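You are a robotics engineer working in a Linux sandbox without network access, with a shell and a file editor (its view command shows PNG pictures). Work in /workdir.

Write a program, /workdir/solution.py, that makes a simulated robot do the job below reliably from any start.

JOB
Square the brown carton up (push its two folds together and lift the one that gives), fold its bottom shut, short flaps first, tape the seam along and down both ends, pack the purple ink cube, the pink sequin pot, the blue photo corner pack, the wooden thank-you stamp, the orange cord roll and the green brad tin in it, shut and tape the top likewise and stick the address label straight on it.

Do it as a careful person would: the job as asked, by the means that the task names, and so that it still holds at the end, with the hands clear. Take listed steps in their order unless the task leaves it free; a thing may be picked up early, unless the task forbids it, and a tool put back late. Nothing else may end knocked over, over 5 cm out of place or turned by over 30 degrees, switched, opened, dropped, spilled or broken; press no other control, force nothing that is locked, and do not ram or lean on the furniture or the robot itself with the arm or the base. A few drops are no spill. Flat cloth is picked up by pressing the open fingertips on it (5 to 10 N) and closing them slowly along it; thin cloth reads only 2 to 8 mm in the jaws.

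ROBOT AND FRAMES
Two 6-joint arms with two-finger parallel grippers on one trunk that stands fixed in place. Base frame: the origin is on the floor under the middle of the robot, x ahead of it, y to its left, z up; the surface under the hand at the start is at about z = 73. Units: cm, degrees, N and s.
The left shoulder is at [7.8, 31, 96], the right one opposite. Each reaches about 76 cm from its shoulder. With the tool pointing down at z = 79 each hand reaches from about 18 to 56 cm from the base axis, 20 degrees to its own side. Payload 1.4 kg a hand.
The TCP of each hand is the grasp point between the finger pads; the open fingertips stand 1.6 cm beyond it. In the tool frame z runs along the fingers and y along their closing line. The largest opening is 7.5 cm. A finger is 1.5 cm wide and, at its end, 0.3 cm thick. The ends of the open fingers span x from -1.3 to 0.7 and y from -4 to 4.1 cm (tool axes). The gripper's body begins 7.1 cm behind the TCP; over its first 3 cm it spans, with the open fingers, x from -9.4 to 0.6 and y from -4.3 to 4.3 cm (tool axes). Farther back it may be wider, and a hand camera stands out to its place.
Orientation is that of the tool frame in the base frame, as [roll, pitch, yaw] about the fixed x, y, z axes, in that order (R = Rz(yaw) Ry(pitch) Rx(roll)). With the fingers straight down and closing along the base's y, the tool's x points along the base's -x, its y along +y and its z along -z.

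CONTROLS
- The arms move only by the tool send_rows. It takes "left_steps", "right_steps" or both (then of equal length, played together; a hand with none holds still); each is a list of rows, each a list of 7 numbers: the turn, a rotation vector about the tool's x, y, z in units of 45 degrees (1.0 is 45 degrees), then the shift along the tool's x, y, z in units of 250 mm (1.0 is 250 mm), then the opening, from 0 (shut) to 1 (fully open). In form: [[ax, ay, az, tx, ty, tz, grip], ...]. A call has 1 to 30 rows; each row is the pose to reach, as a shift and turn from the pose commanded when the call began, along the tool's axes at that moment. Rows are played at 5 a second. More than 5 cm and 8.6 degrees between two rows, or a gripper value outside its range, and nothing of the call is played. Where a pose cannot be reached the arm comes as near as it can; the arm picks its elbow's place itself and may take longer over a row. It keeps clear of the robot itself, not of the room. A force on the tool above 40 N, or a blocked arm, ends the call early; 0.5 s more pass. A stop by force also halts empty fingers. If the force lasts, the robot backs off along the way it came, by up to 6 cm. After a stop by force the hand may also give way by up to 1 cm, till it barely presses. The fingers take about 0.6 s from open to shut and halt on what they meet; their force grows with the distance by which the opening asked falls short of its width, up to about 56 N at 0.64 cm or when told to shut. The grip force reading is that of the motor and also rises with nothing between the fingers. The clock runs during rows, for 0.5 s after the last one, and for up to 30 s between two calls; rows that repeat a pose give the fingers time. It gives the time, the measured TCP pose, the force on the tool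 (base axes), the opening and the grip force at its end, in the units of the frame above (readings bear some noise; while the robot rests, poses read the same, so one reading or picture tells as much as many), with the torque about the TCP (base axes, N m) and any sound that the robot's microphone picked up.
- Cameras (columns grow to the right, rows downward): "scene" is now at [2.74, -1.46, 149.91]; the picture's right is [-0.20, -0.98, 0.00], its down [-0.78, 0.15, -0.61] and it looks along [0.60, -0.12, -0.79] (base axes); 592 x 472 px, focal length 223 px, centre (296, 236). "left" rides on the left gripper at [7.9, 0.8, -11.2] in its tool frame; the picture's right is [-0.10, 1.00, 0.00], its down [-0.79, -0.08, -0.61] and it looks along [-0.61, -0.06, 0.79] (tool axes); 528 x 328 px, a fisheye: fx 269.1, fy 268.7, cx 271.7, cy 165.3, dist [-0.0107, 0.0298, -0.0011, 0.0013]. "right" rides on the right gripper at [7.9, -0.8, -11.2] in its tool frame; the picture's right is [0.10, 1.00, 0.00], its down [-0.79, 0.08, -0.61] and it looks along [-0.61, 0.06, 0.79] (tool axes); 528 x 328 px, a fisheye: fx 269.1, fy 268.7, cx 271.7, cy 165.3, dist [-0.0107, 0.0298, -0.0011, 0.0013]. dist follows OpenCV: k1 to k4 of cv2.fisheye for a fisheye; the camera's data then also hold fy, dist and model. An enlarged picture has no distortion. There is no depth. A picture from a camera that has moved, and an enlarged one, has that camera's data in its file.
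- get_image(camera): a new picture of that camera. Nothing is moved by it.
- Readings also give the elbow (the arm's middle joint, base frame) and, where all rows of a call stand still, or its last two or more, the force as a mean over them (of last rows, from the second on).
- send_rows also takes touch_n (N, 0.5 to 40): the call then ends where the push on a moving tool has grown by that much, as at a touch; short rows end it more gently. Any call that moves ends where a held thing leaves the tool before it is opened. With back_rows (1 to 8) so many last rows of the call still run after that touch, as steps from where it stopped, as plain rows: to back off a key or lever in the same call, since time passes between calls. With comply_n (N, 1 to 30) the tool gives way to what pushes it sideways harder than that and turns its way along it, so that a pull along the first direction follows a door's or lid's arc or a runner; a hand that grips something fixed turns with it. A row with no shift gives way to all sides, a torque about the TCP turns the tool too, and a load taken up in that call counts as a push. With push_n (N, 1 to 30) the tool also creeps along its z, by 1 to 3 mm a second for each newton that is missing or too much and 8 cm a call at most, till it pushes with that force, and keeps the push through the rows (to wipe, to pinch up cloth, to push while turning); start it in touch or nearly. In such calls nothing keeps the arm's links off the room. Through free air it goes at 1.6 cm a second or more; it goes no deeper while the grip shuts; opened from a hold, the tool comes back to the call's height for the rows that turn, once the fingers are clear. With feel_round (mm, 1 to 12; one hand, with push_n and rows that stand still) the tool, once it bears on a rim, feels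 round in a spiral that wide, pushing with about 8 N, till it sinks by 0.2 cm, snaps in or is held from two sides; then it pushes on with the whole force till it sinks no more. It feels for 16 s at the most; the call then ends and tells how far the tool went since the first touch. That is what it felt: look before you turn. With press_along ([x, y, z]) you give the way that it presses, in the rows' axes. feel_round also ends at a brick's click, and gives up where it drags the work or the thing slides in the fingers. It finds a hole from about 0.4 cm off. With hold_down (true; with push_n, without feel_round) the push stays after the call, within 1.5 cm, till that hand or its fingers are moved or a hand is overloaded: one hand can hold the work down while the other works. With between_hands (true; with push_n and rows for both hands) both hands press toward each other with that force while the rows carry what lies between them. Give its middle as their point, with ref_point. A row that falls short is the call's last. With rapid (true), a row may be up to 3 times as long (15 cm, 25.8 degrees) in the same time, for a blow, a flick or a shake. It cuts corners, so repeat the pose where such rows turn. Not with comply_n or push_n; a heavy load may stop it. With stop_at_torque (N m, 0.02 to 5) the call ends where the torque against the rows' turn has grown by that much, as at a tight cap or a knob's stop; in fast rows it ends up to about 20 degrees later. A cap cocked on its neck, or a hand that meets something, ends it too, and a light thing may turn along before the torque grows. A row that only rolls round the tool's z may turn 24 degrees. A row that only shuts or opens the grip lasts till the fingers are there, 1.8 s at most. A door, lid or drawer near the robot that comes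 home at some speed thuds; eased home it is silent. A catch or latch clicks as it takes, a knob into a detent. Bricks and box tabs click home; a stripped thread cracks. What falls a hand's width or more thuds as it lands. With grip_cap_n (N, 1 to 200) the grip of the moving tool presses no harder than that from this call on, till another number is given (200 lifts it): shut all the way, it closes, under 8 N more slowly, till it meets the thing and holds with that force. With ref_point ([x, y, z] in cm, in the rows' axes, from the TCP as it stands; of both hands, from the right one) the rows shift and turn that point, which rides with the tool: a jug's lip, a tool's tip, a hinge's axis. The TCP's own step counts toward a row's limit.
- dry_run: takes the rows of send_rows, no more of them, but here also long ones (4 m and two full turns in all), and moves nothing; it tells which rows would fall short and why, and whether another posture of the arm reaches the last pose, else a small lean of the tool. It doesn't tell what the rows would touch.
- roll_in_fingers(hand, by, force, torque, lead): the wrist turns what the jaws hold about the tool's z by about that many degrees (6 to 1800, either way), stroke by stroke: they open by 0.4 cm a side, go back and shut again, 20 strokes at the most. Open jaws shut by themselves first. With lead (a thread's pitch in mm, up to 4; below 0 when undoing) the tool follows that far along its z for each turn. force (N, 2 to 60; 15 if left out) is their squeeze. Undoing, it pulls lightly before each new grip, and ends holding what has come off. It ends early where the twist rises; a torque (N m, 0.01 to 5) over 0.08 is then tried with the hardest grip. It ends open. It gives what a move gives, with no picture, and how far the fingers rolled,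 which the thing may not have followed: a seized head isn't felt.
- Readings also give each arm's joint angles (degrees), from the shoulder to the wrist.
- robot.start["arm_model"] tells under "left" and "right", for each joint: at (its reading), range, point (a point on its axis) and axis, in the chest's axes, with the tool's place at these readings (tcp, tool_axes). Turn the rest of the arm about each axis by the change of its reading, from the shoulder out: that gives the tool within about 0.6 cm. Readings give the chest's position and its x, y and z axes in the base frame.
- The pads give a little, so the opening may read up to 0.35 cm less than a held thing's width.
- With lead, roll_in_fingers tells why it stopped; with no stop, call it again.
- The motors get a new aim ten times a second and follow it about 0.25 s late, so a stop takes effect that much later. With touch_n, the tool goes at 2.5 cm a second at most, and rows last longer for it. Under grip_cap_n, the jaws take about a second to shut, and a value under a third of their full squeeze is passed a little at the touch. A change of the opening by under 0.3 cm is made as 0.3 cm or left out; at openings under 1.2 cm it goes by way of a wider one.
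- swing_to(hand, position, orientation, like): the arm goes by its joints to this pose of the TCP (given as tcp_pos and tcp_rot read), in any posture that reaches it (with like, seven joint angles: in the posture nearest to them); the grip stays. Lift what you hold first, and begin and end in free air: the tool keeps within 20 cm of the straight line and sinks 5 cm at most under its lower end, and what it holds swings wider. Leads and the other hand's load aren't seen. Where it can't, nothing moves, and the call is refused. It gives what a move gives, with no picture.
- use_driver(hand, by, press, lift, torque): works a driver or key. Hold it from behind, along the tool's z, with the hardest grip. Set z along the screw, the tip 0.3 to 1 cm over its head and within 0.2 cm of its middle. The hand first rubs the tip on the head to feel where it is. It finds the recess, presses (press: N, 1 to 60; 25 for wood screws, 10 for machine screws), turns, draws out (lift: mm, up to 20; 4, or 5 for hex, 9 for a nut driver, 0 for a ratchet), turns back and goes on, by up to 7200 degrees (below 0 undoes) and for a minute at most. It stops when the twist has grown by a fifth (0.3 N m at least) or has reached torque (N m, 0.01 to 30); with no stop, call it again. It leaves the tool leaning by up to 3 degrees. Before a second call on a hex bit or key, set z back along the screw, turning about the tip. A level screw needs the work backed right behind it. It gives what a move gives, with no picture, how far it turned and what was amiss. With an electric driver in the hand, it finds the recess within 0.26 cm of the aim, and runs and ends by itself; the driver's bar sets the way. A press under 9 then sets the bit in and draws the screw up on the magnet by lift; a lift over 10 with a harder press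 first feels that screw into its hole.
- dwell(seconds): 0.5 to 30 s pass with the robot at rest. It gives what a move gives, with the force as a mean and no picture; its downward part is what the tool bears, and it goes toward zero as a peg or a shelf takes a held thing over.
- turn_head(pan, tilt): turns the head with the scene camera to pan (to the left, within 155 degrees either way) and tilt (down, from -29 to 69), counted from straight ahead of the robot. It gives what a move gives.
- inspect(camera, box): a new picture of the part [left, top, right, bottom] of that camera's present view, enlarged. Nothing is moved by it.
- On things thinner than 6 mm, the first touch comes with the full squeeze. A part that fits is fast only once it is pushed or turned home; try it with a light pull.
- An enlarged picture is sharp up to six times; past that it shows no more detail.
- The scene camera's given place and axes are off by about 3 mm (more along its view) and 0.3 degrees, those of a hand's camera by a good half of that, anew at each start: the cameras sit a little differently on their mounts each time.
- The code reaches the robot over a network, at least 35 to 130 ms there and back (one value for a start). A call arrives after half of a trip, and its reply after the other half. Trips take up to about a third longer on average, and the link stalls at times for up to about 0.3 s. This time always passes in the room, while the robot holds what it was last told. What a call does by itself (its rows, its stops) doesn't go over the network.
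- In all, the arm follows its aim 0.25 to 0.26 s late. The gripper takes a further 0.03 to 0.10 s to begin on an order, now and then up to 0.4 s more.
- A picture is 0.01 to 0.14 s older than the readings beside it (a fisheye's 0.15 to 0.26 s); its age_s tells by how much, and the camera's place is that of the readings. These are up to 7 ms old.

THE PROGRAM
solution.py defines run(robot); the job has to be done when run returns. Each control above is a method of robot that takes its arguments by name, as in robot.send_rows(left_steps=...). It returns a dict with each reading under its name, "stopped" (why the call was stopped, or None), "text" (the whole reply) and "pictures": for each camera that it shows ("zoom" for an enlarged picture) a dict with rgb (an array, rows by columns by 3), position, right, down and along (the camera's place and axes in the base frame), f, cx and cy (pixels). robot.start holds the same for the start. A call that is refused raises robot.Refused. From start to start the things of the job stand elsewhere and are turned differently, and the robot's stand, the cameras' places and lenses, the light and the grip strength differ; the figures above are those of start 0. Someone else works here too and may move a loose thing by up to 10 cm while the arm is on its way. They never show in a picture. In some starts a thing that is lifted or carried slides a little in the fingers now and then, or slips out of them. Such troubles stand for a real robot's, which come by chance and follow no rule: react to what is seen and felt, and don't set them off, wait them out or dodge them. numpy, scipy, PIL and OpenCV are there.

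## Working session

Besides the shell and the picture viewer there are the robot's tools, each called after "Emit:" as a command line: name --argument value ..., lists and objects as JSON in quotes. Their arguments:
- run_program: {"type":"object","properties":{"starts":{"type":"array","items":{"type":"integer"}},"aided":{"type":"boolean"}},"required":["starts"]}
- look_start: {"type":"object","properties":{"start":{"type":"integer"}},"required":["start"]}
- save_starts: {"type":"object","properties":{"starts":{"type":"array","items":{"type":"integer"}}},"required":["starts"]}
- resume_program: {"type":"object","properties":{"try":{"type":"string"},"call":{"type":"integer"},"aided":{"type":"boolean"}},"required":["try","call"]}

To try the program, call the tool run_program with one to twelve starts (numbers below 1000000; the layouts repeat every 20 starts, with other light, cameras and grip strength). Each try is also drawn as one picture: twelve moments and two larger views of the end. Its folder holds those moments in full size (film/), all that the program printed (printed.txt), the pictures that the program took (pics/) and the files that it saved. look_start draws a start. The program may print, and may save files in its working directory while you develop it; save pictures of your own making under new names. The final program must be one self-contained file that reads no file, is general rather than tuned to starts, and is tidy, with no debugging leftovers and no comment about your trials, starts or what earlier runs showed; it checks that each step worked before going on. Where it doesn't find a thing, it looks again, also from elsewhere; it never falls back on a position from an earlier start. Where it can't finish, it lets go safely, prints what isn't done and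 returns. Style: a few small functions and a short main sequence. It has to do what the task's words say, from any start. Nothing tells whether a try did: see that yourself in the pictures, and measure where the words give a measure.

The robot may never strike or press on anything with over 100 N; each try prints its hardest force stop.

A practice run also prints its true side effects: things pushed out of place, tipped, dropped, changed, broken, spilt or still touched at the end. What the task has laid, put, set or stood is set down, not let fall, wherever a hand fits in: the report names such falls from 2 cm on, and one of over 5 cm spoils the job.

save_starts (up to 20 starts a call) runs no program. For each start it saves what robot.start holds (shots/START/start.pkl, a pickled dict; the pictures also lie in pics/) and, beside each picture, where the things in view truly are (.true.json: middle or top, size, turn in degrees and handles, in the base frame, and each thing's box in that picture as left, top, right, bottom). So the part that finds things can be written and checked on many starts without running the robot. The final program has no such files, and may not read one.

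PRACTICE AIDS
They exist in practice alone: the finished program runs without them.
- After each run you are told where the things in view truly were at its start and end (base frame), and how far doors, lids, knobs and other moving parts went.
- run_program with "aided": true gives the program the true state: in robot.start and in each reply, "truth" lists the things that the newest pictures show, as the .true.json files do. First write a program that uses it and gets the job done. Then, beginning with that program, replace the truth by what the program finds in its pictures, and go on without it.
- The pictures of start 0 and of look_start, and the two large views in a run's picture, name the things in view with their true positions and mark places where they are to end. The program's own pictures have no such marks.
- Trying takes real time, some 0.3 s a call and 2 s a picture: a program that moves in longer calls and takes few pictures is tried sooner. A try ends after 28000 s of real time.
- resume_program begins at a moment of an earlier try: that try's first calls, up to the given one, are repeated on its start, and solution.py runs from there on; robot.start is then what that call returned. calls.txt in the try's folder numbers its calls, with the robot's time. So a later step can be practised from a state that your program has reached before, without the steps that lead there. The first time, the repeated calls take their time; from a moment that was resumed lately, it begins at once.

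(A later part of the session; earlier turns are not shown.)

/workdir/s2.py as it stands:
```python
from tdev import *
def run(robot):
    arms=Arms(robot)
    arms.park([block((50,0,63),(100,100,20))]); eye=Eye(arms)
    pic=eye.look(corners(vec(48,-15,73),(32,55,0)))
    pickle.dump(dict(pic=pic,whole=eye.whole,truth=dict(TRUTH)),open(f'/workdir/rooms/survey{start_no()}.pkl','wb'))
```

View /tmp/a.png

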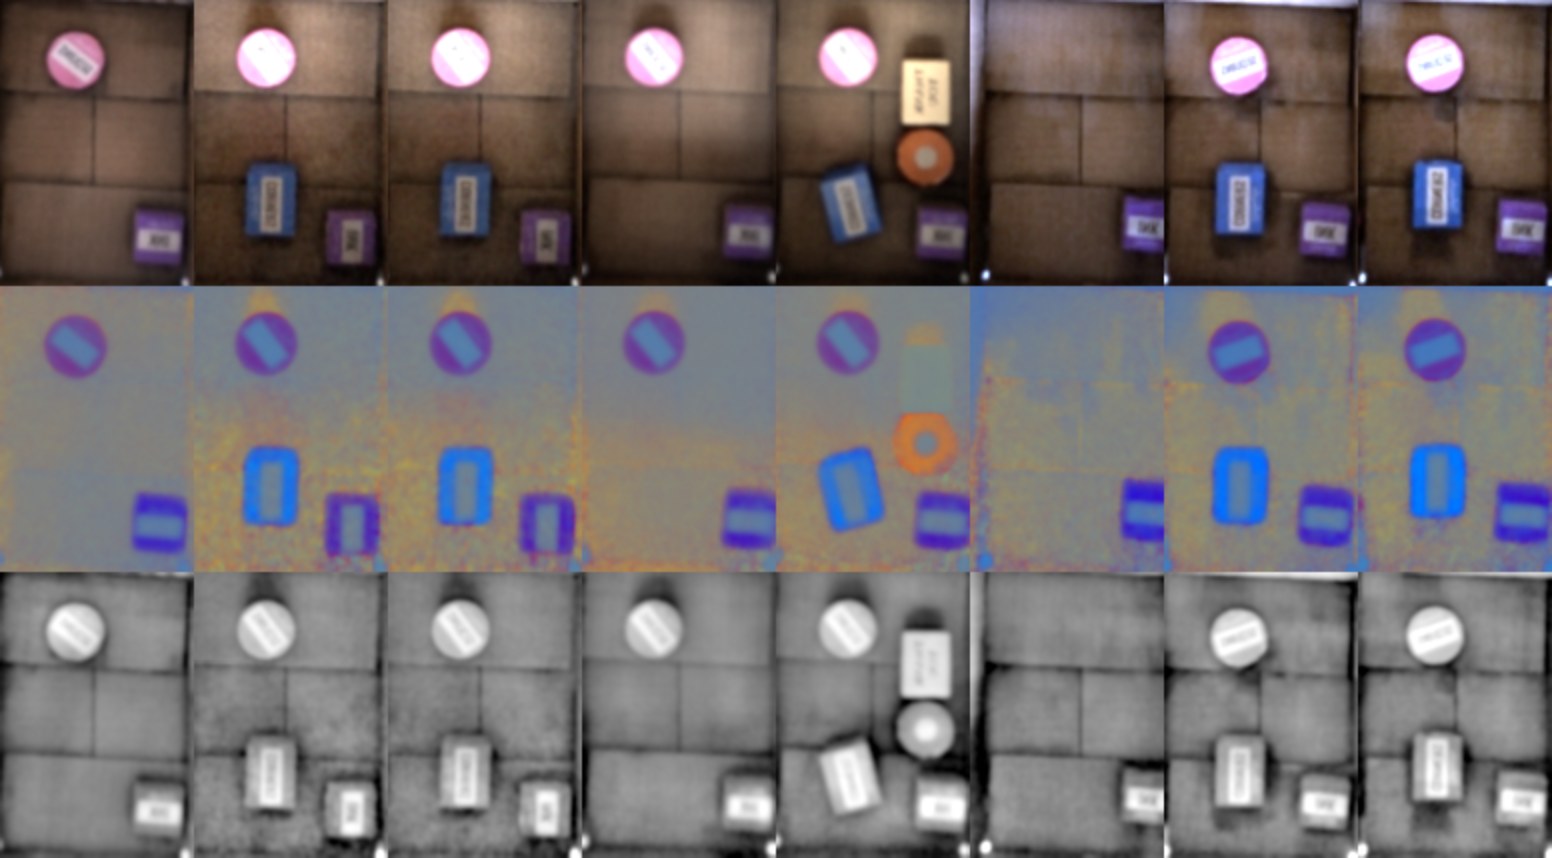

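View /tmp/b.png

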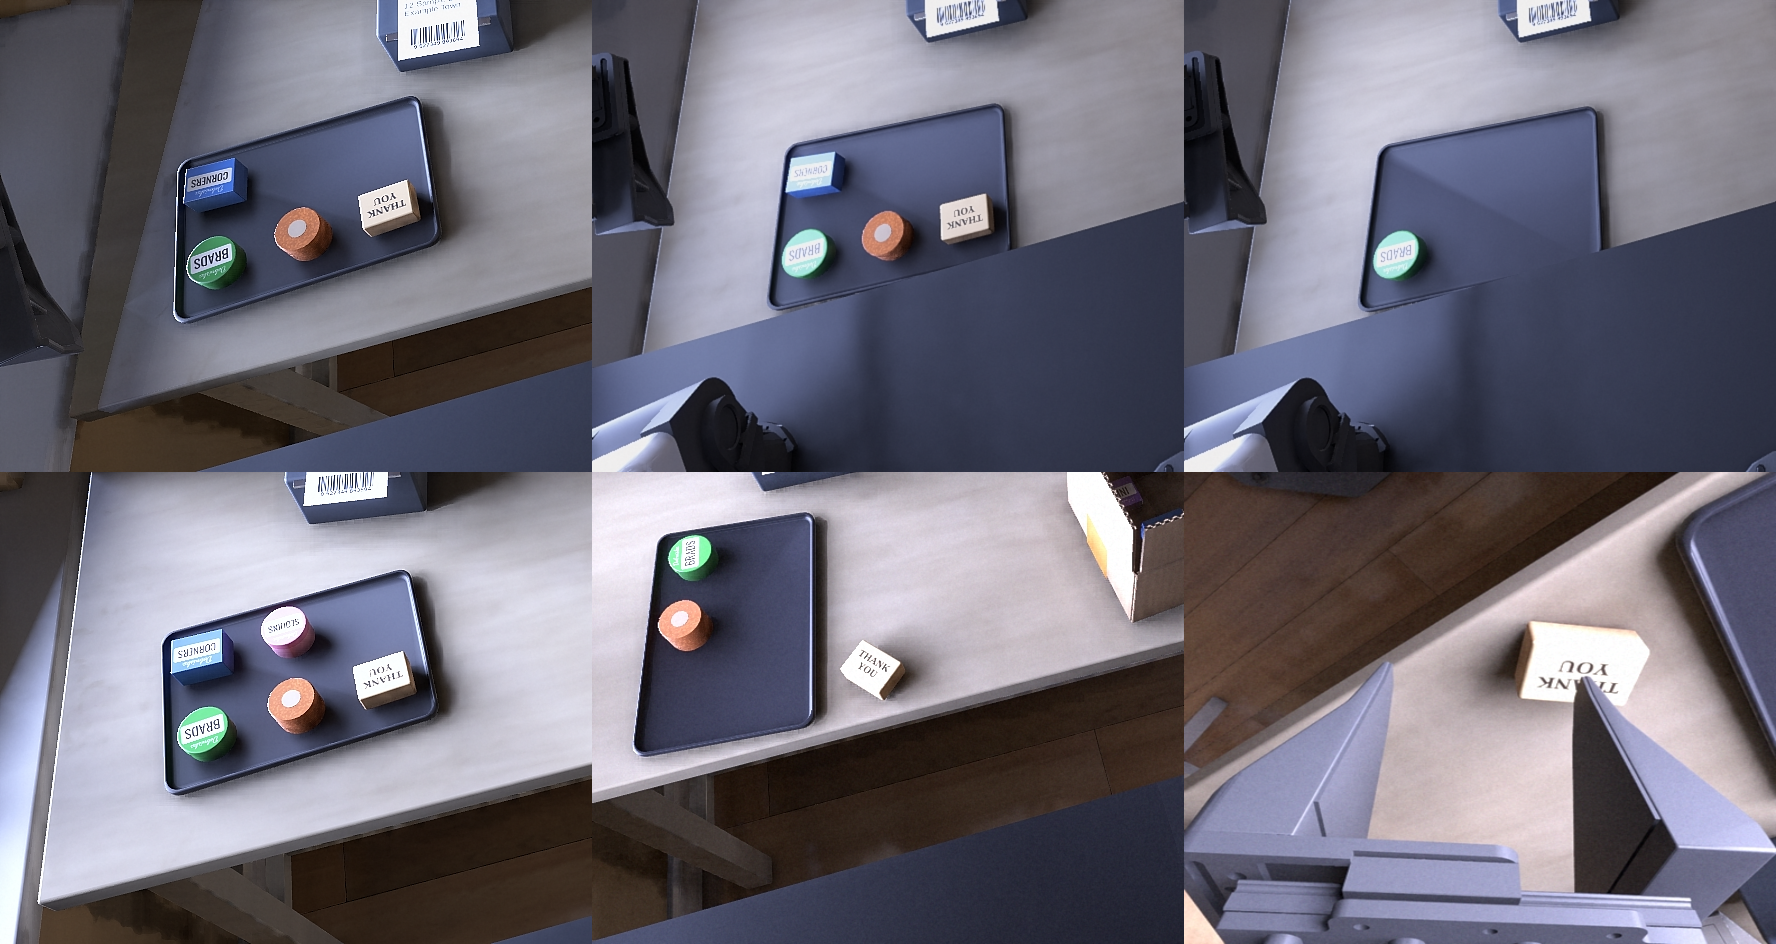

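```bash
cd /workdir; wc -l *.py | tail -40; cat items.py
```

```text
    23 k3.py
    16 k4.py
    15 k5.py
    10 k6.py
    12 k7.py
    13 k8.py
     8 k9.py
   106 label.py
    15 lb1.py
   137 main.py
    12 mont.py
    98 off.py
    23 offplan.py
    20 pk1.py
    18 q1.py
    16 q2.py
     9 q3.py
     6 s2.py
   174 see.py
  2091 solution.py
     1 t0.py
     6 t1.py
     7 t2.py
     7 t3.py
     9 t4.py
    13 t5.py
    21 t6.py
    21 t7.py
    16 t8.py
   309 tape.py
     9 tdev.py
    21 v2.py
    21 v3.py
    20 v4.py
    31 v5.py
    18 v6.py
    14 v7.py
    18 v8.py
    19 w1.py
  5049 total
from tape import *


# ---------------------------------------------------------------- packing

Item = collections.namedtuple("Item", "name size round colours")  # colours: (hue, chroma) of its faces in various light
ITEMS = (Item("purple ink cube", vec(3.4, 3.4, 2.4), False, ((303, 38), (308, 28))),
         Item("pink sequin pot", vec(4, 4, 2.8), True, ((324, 20), (335, 9))),
         Item("blue photo corner pack", vec(3.4, 4.4, 2.6), False, ((277, 40), (260, 24), (238, 13))),
         Item("wooden stamp", vec(3.4, 4.6, 2.6), False, ((80, 7), (130, 6), (31, 32))),
         Item("orange cord roll", vec(4, 4, 3), True, ((52, 28),)),
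         Item("green brad tin", vec(4.2, 4.2, 2.2), True, ((152, 25),)))

SLOTS, MIDDLE_SLOT = ((3.2, 6.3), (-1.5, -6.3), (-1.5, 3.8), (3.2, -3.8), (3.2, 1.2), (-1.5, -1.2)), (1, .5)


def find_item(picture, item, guess, spread, blocks=(), known=False):
    """(x, y, yaw, height) of an item near the guess and not behind the blocks, from its outline and hue, and how well these fit."""
    rgb = cv2.GaussianBlur(picture["rgb"].astype(np.float32), (0, 0), .8) / 255
    light, a, b = cv2.cvtColor(rgb, cv2.COLOR_RGB2LAB).transpose(2, 0, 1)
    colour = a + 1j * b
    grey = colour[(light > 25) & (np.abs(colour) < 14)]
    colour = colour - np.median(grey.real) - 1j * np.median(grey.imag)
    likeness = 0
    for hue, chroma in item.colours:
        turned = colour * np.exp(-1j * np.radians(hue))
        likeness = np.maximum(likeness, np.clip(2 * turned.real / chroma - .8, 0, 1) * np.exp(-(turned.imag / (np.abs(turned) / 6 + 3)) ** 2))
    outward = ring() if item.round else np.repeat(vec(-X, Y, X, -Y), 6, 0)
    along = 0 if item.round else np.cross(Z, outward) * np.tile(np.linspace(-.8, .8, 6), 4)[:, None]
    outline = (outward + along) * item.size / 2
    guess = vec(*guess[:2], guess[2] if known else 0, .3)

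    def score(poses, coarseness):
        turns, feet = rot(Z, -poses[:, 2]), poses[:, [0, 1, 3]] + TABLE * Z
        points, normals = feet[:, None] + outline @ turns, outward @ turns
        sight = unit(picture["position"] - points)
        across = unit(np.cross(np.cross(Z, normals), sight)) * np.sign(sight[..., 2:]) * (.4 if known else .8) * coarseness
        fits = []
        for raised in ((sight * normals).sum(-1, keepdims=True) < 0, 1)[:1 + known]:
            inner, outer = (project(picture, points + raised * item.size[2] * Z + s * across) for s in (-1, 1))
            steps = [(sample(image, inner) - sample(image, outer)) / size for image, size in ((light, 25), (a, 14), (b, 14))]
            edge, within, without = np.tanh(np.linalg.norm(steps, axis=0)).mean(1), sample(likeness, inner).mean(1), sample(likeness, outer).mean(1)
            fits.append((edge * (1 if known else np.minimum(.3 + 1.4 * within, 1)) + within - without) / 2)
        line_of_sight = feet[:, None] + sight[:, :1] * vec(0, 3, 6, 12, 18, 24)[:, None]
        hidden = clearance(line_of_sight, 1, blocks) < 0 if blocks else 0
        return np.mean(fits, 0) - hidden - known * .02 * np.linalg.norm((poses - guess) * (1, 1, 0, 1), axis=1)

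    return search(score, guess, (spread, spread, 8, 1.2) if known else (spread, spread, 90, 0), int(2000 + 400 * spread + 4000 * known), 14)


def locate_item(job, item, guess):
    """Look for the item near the guess, then all over the table: its place and fit; note what stands round it."""
    room, found = job.room, []
    elsewhere = [*job.carton.blocks(), *room.things(), block((room.edge - 50, 0, TABLE), (49, 100, .5))]
    for middle, spread in ((guess, 13), (vec(room.edge + 16, 12), 24), (vec(room.edge + 16, -28), 24)):
        picture = job.eye.look(corners(vec(*middle[:2], TABLE), (spread + 5, spread + 5, 2)))
        found += [(*find_item(picture, item, middle, each, elsewhere), picture) for each in (2, spread)]
        note(item.name, *[x for f in found[-2:] for x in (f[0], f[1] * 100)], thing(item.name.split()[0]))
        keep("head", picture, item.name, middle)
        if max(fit for _, fit, _ in found) > .46:
            break
    place, fit, picture = max(found, key=lambda each: each[1])
    elsewhere.append(block(vec(*place[:2], TABLE), (1, 1, 0)))
    others = [(other, *find_item(picture, other, place, 7, elsewhere)) for other in ITEMS[ITEMS.index(item) + 1:]]
    job.neighbours = [block((x, y, TABLE), other.size * (.48, .48, 1) + .4 * Z, rot(Z, yaw)) for other, (x, y, yaw, _), seen in others if seen > .38]
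    return place, fit


def round_item(item, place, turn, pitch, lean=0):
    """A hand's poses above a standing item and with the fingertips round it."""
    x, y, yaw, height = place
    p, axes = placed(vec(x, y, TABLE + height + item.size[2] - 1), tool(yaw + turn, lean, pitch), vec(-.5, 0, .9))
    return [(p + 5 * rot(Z, yaw + turn) @ rot(X, lean) @ Z, axes), (p, axes)]


def best_grasp(job, hand, item, place):
    """The slant (turn, pitch, lean) and the opening with which the hand best takes the item, and how hard that is."""
    def poses(slack, *slant):
        return round_item(item, place, *slant)

    def opening(slack, turn):
        return item.size[int(turn % 180 == 0)] + slack

    def cost(slack, turn, pitch, lean):
        p, axes = poses(slack, turn, pitch, lean)[1]
        fingers = [(x, s * (opening(slack, turn) / 2 + .4), z) for s in (1, -1) for x, z in ((.2, 1.2), (-.7, 1.2), (.2, -.5), (-1.6, -.5))]
        gap = clearance(p + np.array(fingers) @ axes.T, .4, job.neighbours) if job.neighbours else 1
        return abs(pitch) / 2 + abs(lean) * 1.5 + 8 * opening(0, turn) - 5 * slack + 25 * max(0, .8 - gap)

    options = (2.6, 1.6), range(-180, 180, 15 if item.round else 90), range(-10, 41 if hand == "left" else 21, 5), (0, -7, 7, -14, 14)
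    slack, *slant = easiest(hand, options, poses, .85, job.blocks(), cost)
    return slant, opening(slack, slant[0]) / 7.5, hardship(hand, [poses(slack, *slant)], .85, job.blocks())[0] + abs(slant[2])


def hand_view(arms, hand, box):
    picture = arms.call("inspect", camera=hand, box=box)["pictures"]["zoom"]
    return carried(picture, arms.read_pose(hand), arms.pose(hand))


def take_item(job, hand, item, place):
    """Hover over the item, see it by the hand's camera, grip and lift it; its middle and axes in the hand, or None."""
    arms, (slant, grip, _) = job.arms, best_grasp(job, hand, item, place)
    above, _ = round_item(item, place, *slant)
    job.travel(hand, above, grip)
    arms.settle({hand: above}, .4)
    picture = hand_view(arms, hand, [130, 20, 410, 300])
    seen, fit = find_item(picture, item, place, 4, known=True)
    note("hover", seen, fit * 100, thing(item.name.split()[0]))
    keep("item", picture, item.name, place)
    if fit < .34:
        return None
    seen[2] = place[2] if item.round else seen[2]
    above, (p, axes) = round_item(item, seen, *slant)
    sag = arms.aim[hand][0] - arms.pose(hand)[0]
    arms.play({hand: [(p + (above[0] - p) * .6 + sag, axes)]}, 1.5)
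    if arms.play({hand: [(p + sag, axes)]}, touch_n=9):
        arms.settle({hand: (p, axes)}, .25)
    else:
        arms.shift(**{hand: .3 * Z})
    if arms.pose(hand)[0][2] < p[2] + 1.2:
        arms.play({hand: [(*arms.aim[hand], 0)] * 7}, grip_cap_n=22)
    arms.shift(1.5, **{hand: above[0] - p})
    note("took", arms.opening(hand), thing(item.name.split()[0]))
    if arms.holds(hand):
        middle = (vec(*seen[:2], TABLE + seen[3] + item.size[2] / 2) - p) @ axes
        arms.load[hand] = [(*middle, 2.8)]
        return middle, tool(slant[0], 0, slant[1]).T
    return None


def set_item(job, hand, item, held, spot, axes, height, slack=1.2):
    """From this height, lower the held item until it stands on the spot, let go and rise; whether it was set there."""
    arms, (middle, turned) = job.arms, held
    p = spot - (axes @ middle - np.abs(axes @ turned)[2] @ item.size / 2 * Z) * Z
    job.travel(hand, (p + height * Z, axes), 0)
    arms.settle({hand: (p + height * Z, axes)}, .2)
    above = arms.aim[hand]
    if arms.holds(hand):
        arms.play({hand: [(above[0] - (height + 1.5) * Z, axes)]}, touch_n=6)
        note("set", arms.pose(hand)[0] - p, arms.force(hand), thing(item.name.split()[0]), brief())
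    arrived = arms.holds(hand) and arms.pose(hand)[0][2] < p[2] + slack
    if arrived:
        arms.jaws(**{hand: (arms.opening(hand) + 1.2) / 7.5})
    arms.shift(1, **{hand: 3 * Z})
    arms.play({hand: [above]}, 2)
    note("left it", thing(item.name.split()[0]), *extra(arms.reading))
    if not arms.holds(hand):
        arms.load[hand] = ()
    return arrived


def put_aside(job, hand, item, held):
    """Set the held item on a free place of the table from which the right hand takes it easily; that place."""
    spots = list(itertools.product(np.arange(max(28, job.room.edge + 4.5), job.room.edge + 20, 2.5), range(-11, 11)))
    blocks, yaws = job.blocks(), range(-180, 180, 15)
    spots = np.array([spot for spot in spots if clearance(vec((*spot, TABLE)), 3, blocks[1:]) > .6] or spots)
    places = [(*spot, yaw, 0) for spot in spots for yaw in yaws]

    def setting(x, y, yaw):
        return [(vec(x, y, TABLE + z), rot(Z, yaw) @ held[1].T) for z in (2, 7)]

    taking = hardship("right", [round_item(item, place, 0, 5) for place in places], .95, blocks).reshape(len(spots), -1, 1 if item.round else 6)
    costs = hardship(hand, [setting(*place[:3]) for place in places], .75, blocks).reshape(taking.shape) + taking.min(1, keepdims=True)
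    x, y, yaw, _ = places[np.argmin(costs + np.linalg.norm(spots - (6, 30), axis=1)[:, None, None] / 3)]
    note("aside", x, y, yaw, costs.min())
    set_item(job, hand, item, held, vec(x, y, TABLE), setting(x, y, yaw)[0][1], 5, 4)
    return vec(x, y, yaw)


def put_in(job, item, held, slot):
    """Set the held item on the carton's floor, near the far wall or the near one, or else in the middle; whether it is there."""
    for (x, y), slack in ((slot, 1.2), (MIDDLE_SLOT, 4)):
        axes = job.carton.axes @ rot(Y, -20 if x > 2 else -4 - 6 * (x > 0)) @ rot(X, y * 3.6) @ tool(roll=90 * np.sign(y))
        if set_item(job, "right", item, held, job.carton.at(x, y, .8), axes, 20, slack):
            return True
        if not job.arms.holds("right"):
            return lies_inside(job, item)
    put_aside(job, "right", item, held)
    return False


def lies_inside(job, item):
    """Whether the right hand's camera sees the item on the carton's floor."""
    carton = job.carton
    job.travel("right", (carton.at(1, -4, 22), carton.axes @ rot(X, -20) @ tool(roll=-90)), 1)
    picture = hand_view(job.arms, "right", [60, 0, 480, 328])
    keep("inside", picture, item.name, carton.foot)
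    (x, y, *_), fit = find_item(picture, item, carton.foot, 9)
    note("inside", x, y, fit * 100, thing(item.name.split()[0]))
    job.park("right")
    return fit > .42 and (np.abs((vec(x, y, 0) - carton.foot) @ carton.axes)[:2] < (WIDE / 2, LONG / 2)).all()


def pack(job, item, slot):
    """Bring the item into the carton, by way of the left hand if the right one does not reach it."""
    place = job.room.tray[0]
    for _ in range(8):
        place, fit = locate_item(job, item, place)
        if fit < .44 and lies_inside(job, item):
            return
        if fit < .3:
            break
        hand = "left" if best_grasp(job, "right", item, place)[2] > 20 else "right"
        if hand == "right":
            job.locate(job.carton)
        held = take_item(job, hand, item, place)
        if held and hand == "left":
            place = put_aside(job, hand, item, held)
        elif held and put_in(job, item, held, slot):
            return
        job.park(hand)
    raise Failed(f"the {item.name} is not packed")


def left_behind(job, item):
    """Whether the item is still seen outside the carton."""
    fit = locate_item(job, item, job.room.tray[0])[1]
    return fit > .58 or fit > .42 and not lies_inside(job, item)
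```

```bash
cd /workdir; cat /tmp/s4.py; echo ------; cat /tmp/s2.py; echo -----; cat cam.py; cat ed.py
```

```text
import pickle,sys,glob
sys.path.insert(0,'/workdir')
from solution import *
ims=[]
for fn in sorted(glob.glob('/workdir/runs/1*/inside*.pkl')):
    pic,name,mid,T=pickle.load(open(fn,'rb')); print(fn[14:],name)
    c=Carton(*mid[:2],wrap(T['brown carton']['yaw']+90,180),UPRIGHT)
    floor=flattened(pic,c.at(0,0,2),c.axes,(7.2,10.7))**2
    l,w,g=shades(dict(rgb=floor)); l,w,g=[x-np.median(x) for x in (l,w,g)]
    ims.append(np.vstack([np.uint8(np.clip(floor/np.median(floor,(0,1))*(60,70,90)[::-1],0,255))[...,::-1],np.uint8(np.clip(np.dstack([128-w*100,128+g*200,128+w*100]),0,255)),np.uint8(np.clip(np.dstack([128+(l-ndimage.median_filter(l,55))*120]*3),0,255))]))
    for item in ITEMS:
        t=[v for k,v in T.items() if item.name.split()[0] in k]
        if t and t[0]['centre'][1]<-12:
            q=(vec(*t[0]['centre'])-c.foot)@c.axes; px=(q[:2]+(7.2,10.7)+1.3*ring()[:,:2])/GRAIN
            print('   ',item.name[:6],[np.percentile(sample(x,px),(20,50,80)).round(2) for x in (l,w,g)])
cv2.imwrite('/tmp/a.png',cv2.resize(np.hstack(ims),None,fx=2,fy=2))
H=[pickle.load(open(f'/workdir/runs/111_start{f}.pkl','rb'))[0]['rgb'][...,::-1] for f in ('72/head456','78/head452','78/head544','95/head411','73/head513','73/item523')]
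H=[cv2.resize(h,(592,472)) for h in H]
cv2.imwrite('/tmp/b.png',np.vstack([np.hstack(H[:3]),np.hstack(H[3:])]))
------
import pickle,sys,glob
sys.path.insert(0,'/workdir')
from solution import *
from multiprocessing import Pool
V={'old':((80,7),),'a':((80,7),(130,4.5),(31,32)),'b':((80,7),(130,6),(31,32)),'c':((85,7),(125,3.5),(31,32))}
def room_of(d,call):
    A=pickle.load(open(d+'/aims.pkl','rb')); k=max(c for c in A if c<=call and len(A[c])>2); c,room,_,_=pickle.loads(A[k][2]); r=Room.__new__(Room); r.__dict__=room
    return r,Carton(*c)
def f(fn):
    pic,name,mid,T=pickle.load(open(fn,'rb')); d=fn.rsplit('/',1)[0]; call=int(fn.split('/')[-1][4:-4])
    t=[v for k,v in T.items() if 'stamp' in k]; c=vec(*t[0]['centre']) if t else None
    item=ITEMS[3]; out=[]
    if 'item' in fn:
        for k,v in V.items():
            p,fit=find_item(pic,item._replace(colours=v),mid,4,known=True); out.append(f'{k}:{fit:.2f}/{np.linalg.norm(p[:2]-c[:2]):.1f}')
        return fn[14:],'hover',t[0]['tilt'],out
    room,carton=room_of(d,call); elsewhere=[*carton.blocks(), *room.things(), block((room.edge - 50, 0, TABLE), (49, 100, .5))]
    spread=13 if np.linalg.norm(mid[:2]-(room.edge+16,12))>.01 and np.linalg.norm(mid[:2]-(room.edge+16,-28))>.01 else 24
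    there=c is not None and c[1]>-12 and (np.abs(c[:2]-mid[:2])<spread).all()
    for k,v in V.items():
        p,fit=find_item(pic,item._replace(colours=v),mid,spread,elsewhere); out.append(f'{k}:{fit:.2f}/'+(f'{np.linalg.norm(p[:2]-c[:2]):.1f}' if there else str(p[:2].round())))
    return fn[14:],'there' if there else 'absent',spread,out
fs=[]
for d in sorted(glob.glob('/workdir/runs/111*')):
    H=sorted(glob.glob(d+'/head*.pkl')); N=[pickle.load(open(h,'rb'))[1] for h in H]
    st=[h for h,n in zip(H,N) if 'stamp' in n]
    fs+=H[:1]+(st[:1]+st[-3:] if '95' not in d else st[:3]+st[9:12]+st[-3:])+[h for h in sorted(glob.glob(d+'/item*.pkl')) if 'stamp' in pickle.load(open(h,'rb'))[1]]
R=Pool(2).map(f,fs)
for kind in('there','hover','absent'):
    for r in R:
        if r[1]==kind: print(r[0],r[1],r[2],*r[3])
-----
from core import *


# ---------------------------------------------------------------- cameras

def project(picture, points):
    """Pixels (column, row) of points."""
    d = points - picture["position"]
    across, ahead = np.stack([d @ picture["right"], d @ picture["down"]], -1), (d @ picture["along"])[..., None]
    if "dist" not in picture:
        return vec(picture["cx"], picture["cy"]) + picture["f"] * across / ahead
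    angle = np.arctan2(np.linalg.norm(across, axis=-1, keepdims=True), ahead)
    radius = angle * np.polyval([*picture["dist"][::-1], 1], angle ** 2)
    return vec(picture["cx"], picture["cy"]) + unit(across) * radius * (picture["f"], picture["fy"])


def carried(picture, old, new):
    """The picture with its camera taken along from an old pose of the hand to a new one."""
    turn = new[1] @ old[1].T
    return dict(picture, position=new[0] + turn @ (picture["position"] - old[0]),
                **{axis: turn @ picture[axis] for axis in ("right", "down", "along")})


def at_height(picture, pixels, z):
    """The points at height z that these pixels show."""
    across = (pixels - vec(picture["cx"], picture["cy"])) / picture["f"]
    rays = across @ np.array([picture["right"], picture["down"]]) + picture["along"]
    return picture["position"] + rays * (z - picture["position"][2]) / rays[..., 2:]


def corners(middle, half, axes=np.eye(3)):
    return middle + (np.array(list(itertools.product((-1, 1), repeat=3))) * half) @ axes.T


class Eye:
    """The head camera, aimed at the table."""

    def __init__(self, arms, pan, tilt):
        self.arms = arms
        arms.call("turn_head", pan=pan, tilt=tilt)
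        self.whole = arms.call("get_image", camera="scene")["pictures"]["scene"]

    def look(self, points):
        """An enlarged picture that holds these points."""
        size = vec(*self.whole["rgb"].shape[1::-1])
        pixels = project(self.whole, points)
        low, high = pixels.min(0), pixels.max(0)
        half = size * np.clip(((high - low) / size).max(), 1 / 6, 1) / 2
        middle = np.clip((low + high) / 2, half, size - half)
        box = np.concatenate([middle - half, middle + half]).round().astype(int).tolist()
        return self.arms.call("inspect", camera="scene", box=box)["pictures"]["zoom"]
def sub(f,a,b,n=1):
    s=open(f).read(); assert s.count(a)>=1,(f,a); open(f,'w').write(s.replace(a,b) if n==0 else s.replace(a,b,n))
def between(f,a,b,new):
    s=open(f).read(); i=s.index(a); j=s.index(b,i) if b else len(s); open(f,'w').write(s[:i]+new+s[j:])
```

```bash
cd /workdir; cat main.py; echo ------; cat cal.py; echo -----; cat see.py
```

```text
from cal import *


# ---------------------------------------------------------------- the job

def let_go(job):
    """Ease the hands off what they touch, put the gun down and park them."""
    arms = job.arms
    for hand in HANDS:
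        p, axes = arms.pose(hand)
        grip = arms.grip[hand] if arms.load[hand] else max(arms.grip[hand], .3)
        if np.linalg.norm(p - forward(hand, PARK[hand])[0]) > 3:
            arms.play({hand: [(p, axes, grip)] * 3 + [(p - 2 * axes @ Z + 2 * Z, axes), (p - 3 * axes @ Z + 5 * Z, axes)]}, 1.5)
    job.park("left")
    if not job.room.gun_there:
        lay_gun(job, job.gun_stand)
    job.park("right")


def attempt(job, step, *arguments):
    """Do a step and park the hands; whether it went through."""
    stage(step.__name__)
    try:
        step(job, *arguments)
        job.park()
        return True
    except Failed as failure:
        print(f"A setback in {step.__name__}: {failure}")
        note("SETBACK", failure)
        let_go(job)
        return False


def change(job, step, goal, *others, within=np.inf):
    """Repeat a step until the carton is seen to be as its goal."""
    job.tries = 0
    while job.carton.progress < goal.progress or job.carton.off(goal) > within + 1.5 * job.tries:
        if job.tries == 5:
            raise Failed(f"{step.__name__} does not work")
        before = job.carton
        attempt(job, step, goal)
        job.locate(goal, before, *others)
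        job.tries += 1


def prepare(job):
    job.look_round()
    stage("calibrate")
    calibrate(job)
    stage("move_gun")
    job.gun_stand = find_stand(job)
    move_gun(job, job.gun_stand)
    job.locate(job.carton)


def set_up(job):
    change(job, square_up, job.lying_place())
    change(job, stand_up, job.middle_place(BOTTOM_UP))


def hold_and_tape(job):
    hold_seam(job)
    stage("gun")
    if not take_gun(job, WORKING_GRIP):
        raise Failed("the tape gun does not come into the hand")
    stage("tape")
    tape_seam(job)
    lay_gun(job, job.gun_stand)


def bring(job, place, within):
    change(job, slide, place.folded(job.carton.flaps), within=within)


def seal(job):
    """Shut the carton's upper end, short flaps first, and tape it."""
    stance, job.first_end = job.carton.stance, 0
    for step, flaps in ((fold_short_flaps, HALF_SHUT), (fold_long_flaps, AJAR)):
        bring(job, job.middle_place(stance), 4)
        change(job, step, job.carton.folded(flaps))
    for _ in range(8):
        move_gun(job, job.gun_stand)
        if job.carton.flaps == AJAR:
            bring(job, job.taping_place(stance), 3)
        done = attempt(job, hold_and_tape)
        move_gun(job, job.gun_stand)
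        job.locate(job.carton)
        if done and seam_is_taped(job):
            return
    raise Failed("the seam is not taped")


def turn_over(job):
    lying = job.beside_tray(*job.taping_place(BOTTOM_UP).at(0, 3, 0)[:2], 42, LYING_TAPED)
    change(job, quarter_turn, lying, Carton(*lying.foot[:2], lying.yaw, UPRIGHT))
    change(job, quarter_turn, job.packing_place())
    bring(job, job.packing_place(), 6)


def pack_all(job):
    items = ITEMS
    for slots in (SLOTS, [MIDDLE_SLOT] * 6):
        for item, slot in zip(items, slots):
            if not any(attempt(job, pack, item, slot) for _ in range(2)):
                raise Failed(f"the {item.name} is not packed")
        items = [item for item in ITEMS if left_behind(job, item)]
        if not items:
            break
    else:
        raise Failed(f"the {items[0].name} is not packed")
    job.arms.play({hand: [job.arms.aim[hand]] for hand in HANDS}, grip_cap_n=200)
    job.room.packed = True
    job.locate(job.carton)


def tidy_up(job):
    move_gun(job, job.gun_home)


STEPS = (("find the things", prepare), ("square the carton up", set_up), ("shut and tape the bottom", seal), ("turn the carton over", turn_over),
         ("pack the items", pack_all), ("shut and tape the top", seal), ("stick the label on", stick_label), ("put the tape gun back", tidy_up))


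def run(robot):
    job = Job(robot)
    watch(job)
    for i, (_, step) in enumerate(STEPS):
        try:
            stage(step.__name__)
            step(job)
        except Failed as failure:
            print(f"Stopped, because {failure}. Not done:", "; ".join(name for name, _ in STEPS[i:]))
            with contextlib.suppress(Failed, AttributeError):
                let_go(job)
                tidy_up(job)
            return
    print("The carton is packed, taped and labelled.")
------
from label import *


# ---------------------------------------------------------------- learning where the hands truly are

GRAIN = .15
Mark = collections.namedtuple("Mark", "point axes patch doubt")


def flattened(picture, middle, axes, half):
    """What the picture shows of a rectangle in the plane of the axes' x and y."""
    x, y = (np.arange(-int(size / GRAIN), int(size / GRAIN) + 1) * GRAIN for size in half)
    pixels = project(picture, middle + x[:, None] * axes[:, 0] + y[:, None, None] * axes[:, 1])
    return np.sqrt(np.float32(cv2.remap(cv2.GaussianBlur(picture["rgb"], (0, 0), .7), np.float32(pixels), None, cv2.INTER_LINEAR)))


def landmarks(job):
    """Telling patches of the card, the label, the flat carton and the items, as the head camera sees them."""
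    room, marks = job.room, []

    def mark(picture, point, axes, doubt):
        marks.append(Mark(point, axes, flattened(picture, point, axes, (2, 2)), doubt * unit(point - picture["position"])))

    middle, _, axes, _ = room.card
    for middle, axes, half, count, doubt in ((middle - 2 * axes @ X, axes[:, [1, 2, 0]], (19, 12), 24, .7), (*room.label, (5.7, 3.8), 8, .15),
                                             (job.carton.at(0, -7.5, 1), job.carton.axes, (13.5, 19.5), 10, .4)):
        picture = job.eye.look(corners(middle, vec(*half, 0) + 3, axes))
        green = flattened(picture, middle, axes, half)[..., 1].copy()
        for pixel in cv2.goodFeaturesToTrack(green, count, .02, 17, blockSize=9)[:, 0]:
            mark(picture, middle + axes[:, :2] @ (pixel * GRAIN - half), axes, doubt)
    picture = job.eye.look(corners(room.tray[0], (14, 14, 3)))
    for item in ITEMS:
        (x, y, *_), _ = find_item(picture, item, room.tray[0], 11)
        mark(picture, vec(x, y, TABLE + .4 + item.size[2]), np.eye(3), .15)
    return marks


def sighting(picture, mark, doubt):
    """The pixel that shows the mark, within `doubt` radians of where it is expected, or None."""
    sight = mark.point - picture["position"]
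    if unit(sight) @ picture["along"] < .5 or abs(unit(sight) @ mark.axes[:, 2]) < .35:
        return None
    reach = 2 + doubt * np.linalg.norm(sight)
    likeness = cv2.matchTemplate(flattened(picture, mark.point, mark.axes, (reach, reach)), mark.patch, cv2.TM_CCOEFF_NORMED)
    _, best, _, place = cv2.minMaxLoc(likeness)
    return project(picture, mark.point + mark.axes[:, :2] @ (vec(*place) - len(likeness) // 2) * GRAIN) if best > .72 else None


def survey_postures(job, hand, marks):
    """Very different postures near the work, in which the hand's camera faces many marks."""
    q = np.random.default_rng(0).uniform((-25, 5, 30, -10, 25, -108), (68, 80, 130, 80, 150, 108), (30000, 6))
    p, axes, _ = forward(hand, q)
    near = (np.abs(p - (job.room.edge / 2 + 29, -8 + 12 * SIDE[hand], TABLE + 15)) < (12, 20, 7)).all(1)
    q, p, axes = q[near], p[near], axes[near]
    sights = unit(np.array([mark.point for mark in marks]) - (p + axes @ vec(7.9, 0, -11.2))[:, None]) @ axes
    facing = (sights @ unit(vec(-.45, 0, .89)) > .72) & (sights @ vec(-.79, 0, -.61) < .3)
    good = (facing.sum(1) > 11) & (inverse(hand, p, axes)[1] > 8) & (clearance(*balls(hand, q, 1), job.blocks()) > 5)
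    q, chosen = q[good], [0]
    for _ in range(12):
        chosen.append(np.argmax(np.linalg.norm((q[:, None] - q[chosen]) * (1, 1, 1, 1, 1, .6), axis=-1).min(1)))
    return sorted(q[chosen[1:]], key=lambda q: q[5])


def fit_trim(hand, views, marks):
    """The trim that makes the hand camera's views (pose as read, picture) agree with the marks."""
    q = np.array([inverse(hand, *pose, AS_READ)[0] for pose, _ in views])
    camera, spread = carried(views[0][1], views[0][0], (0, np.eye(3))), vec(*[1] * 3, *[4] * 3, *[1.5] * 3, *[.17] * 6)
    points, doubts = (np.array([getattr(mark, name) for mark in marks]) for name in ("point", "doubt"))
    unknowns = np.zeros(15 + len(marks))

    def mounts(unknowns):
        (p, axes, _), error = forward(hand, q, unknowns[:9] * spread[:9]), unknowns[9:15] * spread[9:]
        return p + axes @ error[:3], axes @ Rotation.from_rotvec(error[3:], degrees=True).as_matrix()

    def misses(unknowns):
        p, axes = mounts(unknowns)
        seen = np.einsum("ni,nij->nj", (points + doubts * unknowns[15:, None])[which] - p[view], axes[view])
        return project(camera, seen) - pixels

    def errors(unknowns):
        miss = misses(unknowns)
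        return np.r_[(miss / (1 + (miss ** 2).sum(1, keepdims=True) / (doubt * 50) ** 2) ** .45).ravel() / 1.5, unknowns]

    for doubt in (.2, .08, .04):
        pictures = [carried(picture, pose, mount) for (pose, picture), *mount in zip(views, *mounts(unknowns))]
        found = [(i, j, pixel) for i, picture in enumerate(pictures) for j, mark in enumerate(marks)
                 if (pixel := sighting(picture, mark, doubt)) is not None]
        if len(found) < 30:
            raise Failed(f"the {hand} camera does not see the table")
        view, which, pixels = map(np.array, zip(*found))
        unknowns = optimize.least_squares(errors, unknowns, max_nfev=30).x
    note("trim", hand, unknowns[:15] * spread, len(found), "good", np.bincount(view, np.linalg.norm(misses(unknowns), axis=1) < 2.5), np.median(np.linalg.norm(misses(unknowns), axis=1)))
    return unknowns[:9] * spread[:9]


def calibrate(job):
    """The joints read some degrees wrong: find out by how much, from what the hands' cameras see."""
    arms, marks = job.arms, landmarks(job)
    for hand in HANDS:
        views = []
        for q in survey_postures(job, hand, marks):
            job.travel(hand, forward(hand, q)[:2], 1)
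            arms.call("dwell", seconds=.5)
            views.append((arms.read_pose(hand), arms.call("get_image", camera=hand)["pictures"][hand]))
        trim = fit_trim(hand, views, marks)
        arms.aim[hand], TRIM[hand] = retrimmed(hand, arms.aim[hand], TRIM[hand], trim), trim
        job.park(hand)
-----
from cam import *


# ---------------------------------------------------------------- finding things

HUB, ROLLER, ROLLER_RADIUS = vec(3.7, .85, 5.3), vec(14.1, -5, 2.85), 1.25
HANDLE_END = vec(-13, -1.7, 2.8)


def shades(picture):
    """Images of log brightness, warmth (red over blue) and greenness."""
    red, green, blue = np.log(cv2.GaussianBlur(picture["rgb"].astype(np.float32), (0, 0), .8) + 4).transpose(2, 0, 1)
    return green, red - blue, green - (red + blue) / 2


def sample(image, pixels):
    return ndimage.map_coordinates(image, np.moveaxis(pixels[..., ::-1], -1, 0), order=1, mode="nearest")


def search(score, guess, spread, first=4000, rounds=12):
    """The parameters near guess with the best score(parameters, coarseness), and that score."""
    random = np.random.default_rng(0)
    tried = guess + random.uniform(-1, 1, (first, len(guess))) * spread
    for coarseness in np.geomspace(1, .15, rounds):
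        scores = score(tried, coarseness)
        best = tried[np.argsort(-scores)[:20]]
        width = np.minimum(best.std(0), np.asarray(spread) * .2) + np.asarray(spread) * .01 * coarseness
        others = best[random.integers(0, 20, 300) * random.integers(0, 2, 300)]
        others = others + random.normal(size=others.shape) * width * random.random((300, 1)) * 2
        tried = np.concatenate([best, guess + np.clip(others - guess, -1.3 * np.array(spread), 1.3 * np.array(spread))])
    return best[0], score(best[:1], .5)[0]


def contrast(picture, image, points, outward):
    """How clearly the image is higher inside an outline than outside, on average over the outline's points."""
    inner, outer = (sample(image, project(picture, points + s * outward)) for s in (-1, 1))
    return np.tanh(inner - outer).mean(-1)


def ring(first=0, last=345, count=24):
    return rot(Z, np.linspace(first, last, count)) @ X


def find_rectangle(picture, image, z, half, guess, spread, sides=(0, 1, 2, 3), band=1.6, first=12000):
    """(x, y, yaw) of a level rectangle that is higher in the image than its surroundings by 1, and how well it fits."""
    outward = np.repeat(vec(-X, Y, X, -Y)[list(sides)], 12, 0)
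    outline = (outward + np.cross(Z, outward) * np.tile(np.linspace(-.9, .9, 12), len(sides))[:, None]) * (*half, 0)

    def score(poses, coarseness):
        places, turns = np.column_stack([poses[:, :2], np.full(len(poses), z)])[:, None], rot(Z, -poses[:, 2])
        return contrast(picture, image, places + outline @ turns, band * coarseness * outward @ turns)

    return search(score, guess, spread, first)


def blobs(mask, least):
    """The pixels (column, row) of each connected part of the mask, the largest first."""
    labels, count = ndimage.label(ndimage.binary_opening(mask))
    sizes = np.bincount(labels.ravel(), minlength=2)[1:]
    return [np.argwhere(labels == i + 1)[:, ::-1].astype(float) for i in np.argsort(-sizes) if sizes[i] >= least]


def gun_colours(picture):
    """Where the picture is teal, like the gun's hub and handle, and where orange, like its tape; strong light pales both."""
    light, warmth, greenness = shades(picture)
    vivid = np.interp(light, (5.1, 5.5), (1, .45))
    return (warmth < -.55 * vivid) & (greenness > .12 * vivid) & (greenness < .55), (warmth > .5 * vivid) & (greenness > -.02)


def find_gun(picture):
    """Origin and axes of the tape gun on the table, from its teal hub within the roll and its teal handle, or None."""
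    teal, orange = gun_colours(picture)
    handle = np.array(list(itertools.product(range(-15, -3), (-2.8, -1.7, -.6), (1.4, 2.9, 4.4)))) - HUB
    turns = rot(Z, np.arange(-180, 180, .5))
    for part in blobs(teal, 100):
        centre, width, _ = cv2.minAreaRect(np.float32(at_height(picture, part, TABLE + 5.4)[:, :2]))
        hub = vec(*centre, TABLE + HUB[2])
        if 5 < min(width) <= max(width) < 9 and sample(orange * 1., project(picture, hub + 4.6 * ring())).mean() > .45:
            fits = ndimage.gaussian_filter1d(sample(teal * 1., project(picture, hub + handle @ turns.transpose(0, 2, 1))).mean(1), 4)
            if fits.max() > .2:
                return hub - turns[fits.argmax()] @ HUB, turns[fits.argmax()]
    return None


def find_overturned_gun(picture):
    """Origin and axes of the gun with its plate up, from the teal end of its handle and the roll in line with that, or None."""
    teal, orange = gun_colours(picture)
    best, most, near_roll = None, .05, np.concatenate([18 * X + radius * ring() for radius in (2.5, 4, 5.5, 7)])
    for part in blobs(teal, 60):
        points = at_height(picture, part, TABLE + HANDLE_END[2])
        middle = points.mean(0)
        for axes in rot(Z, heading(np.linalg.svd(points - middle, full_matrices=False)[2][0]) + vec(0, 180)):
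            first, last = np.percentile((points - middle) @ axes @ X, (3, 97))
            share = sample(orange * 1., project(picture, middle + (first * X + near_roll) @ axes.T)).mean() * min(last - first, 8) / 8
            if 5.5 < last - first < 16 and share > most:
                over = axes @ rot(X, 180)
                best, most = (middle + (first + 2.6) * axes @ X - over @ HANDLE_END, over), share
    return best


def fit_pose(picture, outlines, origin, axes, spread):
    """Origin and axes, near these, at which a thing's outlines (image, points, outward) fit best, and how well."""
    def moved(changes):
        return origin + changes[..., :3], Rotation.from_rotvec(changes[..., 3:], degrees=True).as_matrix() @ axes

    def score(changes, coarseness):
        origins, turned = moved(changes)
        turned = turned.transpose(0, 2, 1)
        fits = [contrast(picture, image, origins[:, None] + points @ turned, outward @ turned * coarseness)
                for image, points, outward in outlines]
        return np.mean(fits, 0) - ((changes / spread) ** 2).sum(1) * .009

    change, fit = search(score, np.zeros(6), spread, 12000, 24)
    note("pose", change, fit * 100)
    return *moved(change), fit


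def find_held_gun(picture, origin, axes):
    """Origin and axes of the gun in the hand, which are near these, from the outlines of its hub, tape and roller."""
    light, warmth, _ = shades(picture)
    rim = unit(np.cross((origin + axes @ ROLLER - picture["position"]) @ axes, Z))
    rim, span = rim * np.sign(rim[0]), np.linspace(vec(10.5, -.65, 2.85), vec(13, -5.55, 2.85), 10)
    outlines = [(warmth / .6, HUB + 3.85 * ring(), -ring())] * 2
    outlines += [(-light / .5, ROLLER + 2.45 * Z + 1.2 * ring(), ring()),
                 (warmth / .5, span + 2.42 * Z, Z[None]), (warmth / .5, span - 2.42 * Z, -Z[None]),
                 (warmth / .5, ROLLER + 1.27 * rim + np.linspace(-2, 2, 10)[:, None] * Z, rim[None])]
    *seen, fit = fit_pose(picture, outlines, origin, axes, (2.5, 2.5, 2.5, 5.5, 5.5, 5.5))
    return seen if fit > .66 else (origin, axes)


def find_label(picture, guess, spread):
    """Middle and axes of the label on its feeder; x runs along the label, away from its free end."""
    (x, y, yaw), fit = find_rectangle(picture, shades(picture)[0] / .6, TABLE + 7.5, (5.7, 3.8), guess, spread, band=.9)
    if fit < .55:
        raise Failed("the label is not in view")
    return vec(x, y, TABLE + 7.5), rot(Z, yaw)


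class Room:
    """The table and the things round the carton."""

    def __init__(self, picture):
        light, warmth, _ = shades(picture)
        grid = np.stack(np.meshgrid(np.arange(15, 60, .25), np.arange(-70, 30), [TABLE], indexing="ij"), -1)[:, :, 0]
        profile = np.median(sample(light, project(picture, grid)), 1)
        self.edge = 16.3 + np.argmax(profile[4:] - profile[:-4]) / 4
        self.warmth = np.percentile(sample(warmth, project(picture, grid[grid[:, 0, 0] > self.edge])), 40)
        self.gun = find_gun(picture)
        if not self.gun:
            raise Failed("the tape gun is not in view")
        self.label = find_label(picture, vec(self.edge + 28, 12, 0), (14, 18, 35))
        (x, y, yaw), _ = find_rectangle(picture, -light / .6, TABLE + .8, (7.9, 11.6), vec(self.edge + 13, 16, 0), (12, 18, 90), first=24000)
        self.tray = block((x, y, TABLE), (7.9, 11.6, 1), rot(Z, yaw))
        coolness = np.maximum(self.warmth + .03 - warmth, 0) / .12
        (x, y, yaw), _ = find_rectangle(picture, coolness, TABLE, (2, 21), vec(self.edge + 42, -18, 0), (12, 22, 30), (0, 0, 0, 1, 3), 1.2)
        leaning = rot(Z, yaw) @ rot(Y, 30)
        self.card = block(vec(x, y, TABLE) + leaning @ vec(-.1, 0, 13.8), (2, 22, 16), leaning)
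        self.packed, self.gun_there = False, True

    def things(self):
        """The card, the label on its feeder and the tape gun, unless it is in the hand."""
        (label, along), (origin, axes) = self.label, self.gun
        things = [self.card, block(label + along @ vec(2.6, 0, -3.8), (5.9, 6, 3.8), along), block(label, (5.7, 3.8, .1), along)]
        if self.gun_there:
            things += [block(origin + axes @ vec(3.7, .85, 2.7), (5, 2.1, 2.8), axes @ rot(Z, a)) for a in (0, 45, 90, 135)]
            things += [block(origin + axes @ vec(-8.9, -1.7, 2.9), (6.5, 1.2, 1.7), axes),
                       block(origin + axes @ vec(12, -2.5, 2.8), (4.5, 1.5, 2.8), axes @ rot(Z, -55))]
        return things

    def blocks(self):
        """What the arms have to keep clear of, but for the carton: the table first."""
        tray, _, across, _ = self.tray
        return [block((self.edge + 50, 0, TABLE - 10), (51, 100, 10)), *BODY, block((80, 66, 100), (50, 20, 50)),
                self.tray, block(tray, (6.1, 10, 1 if self.packed else 3.4), across), *self.things()]
```

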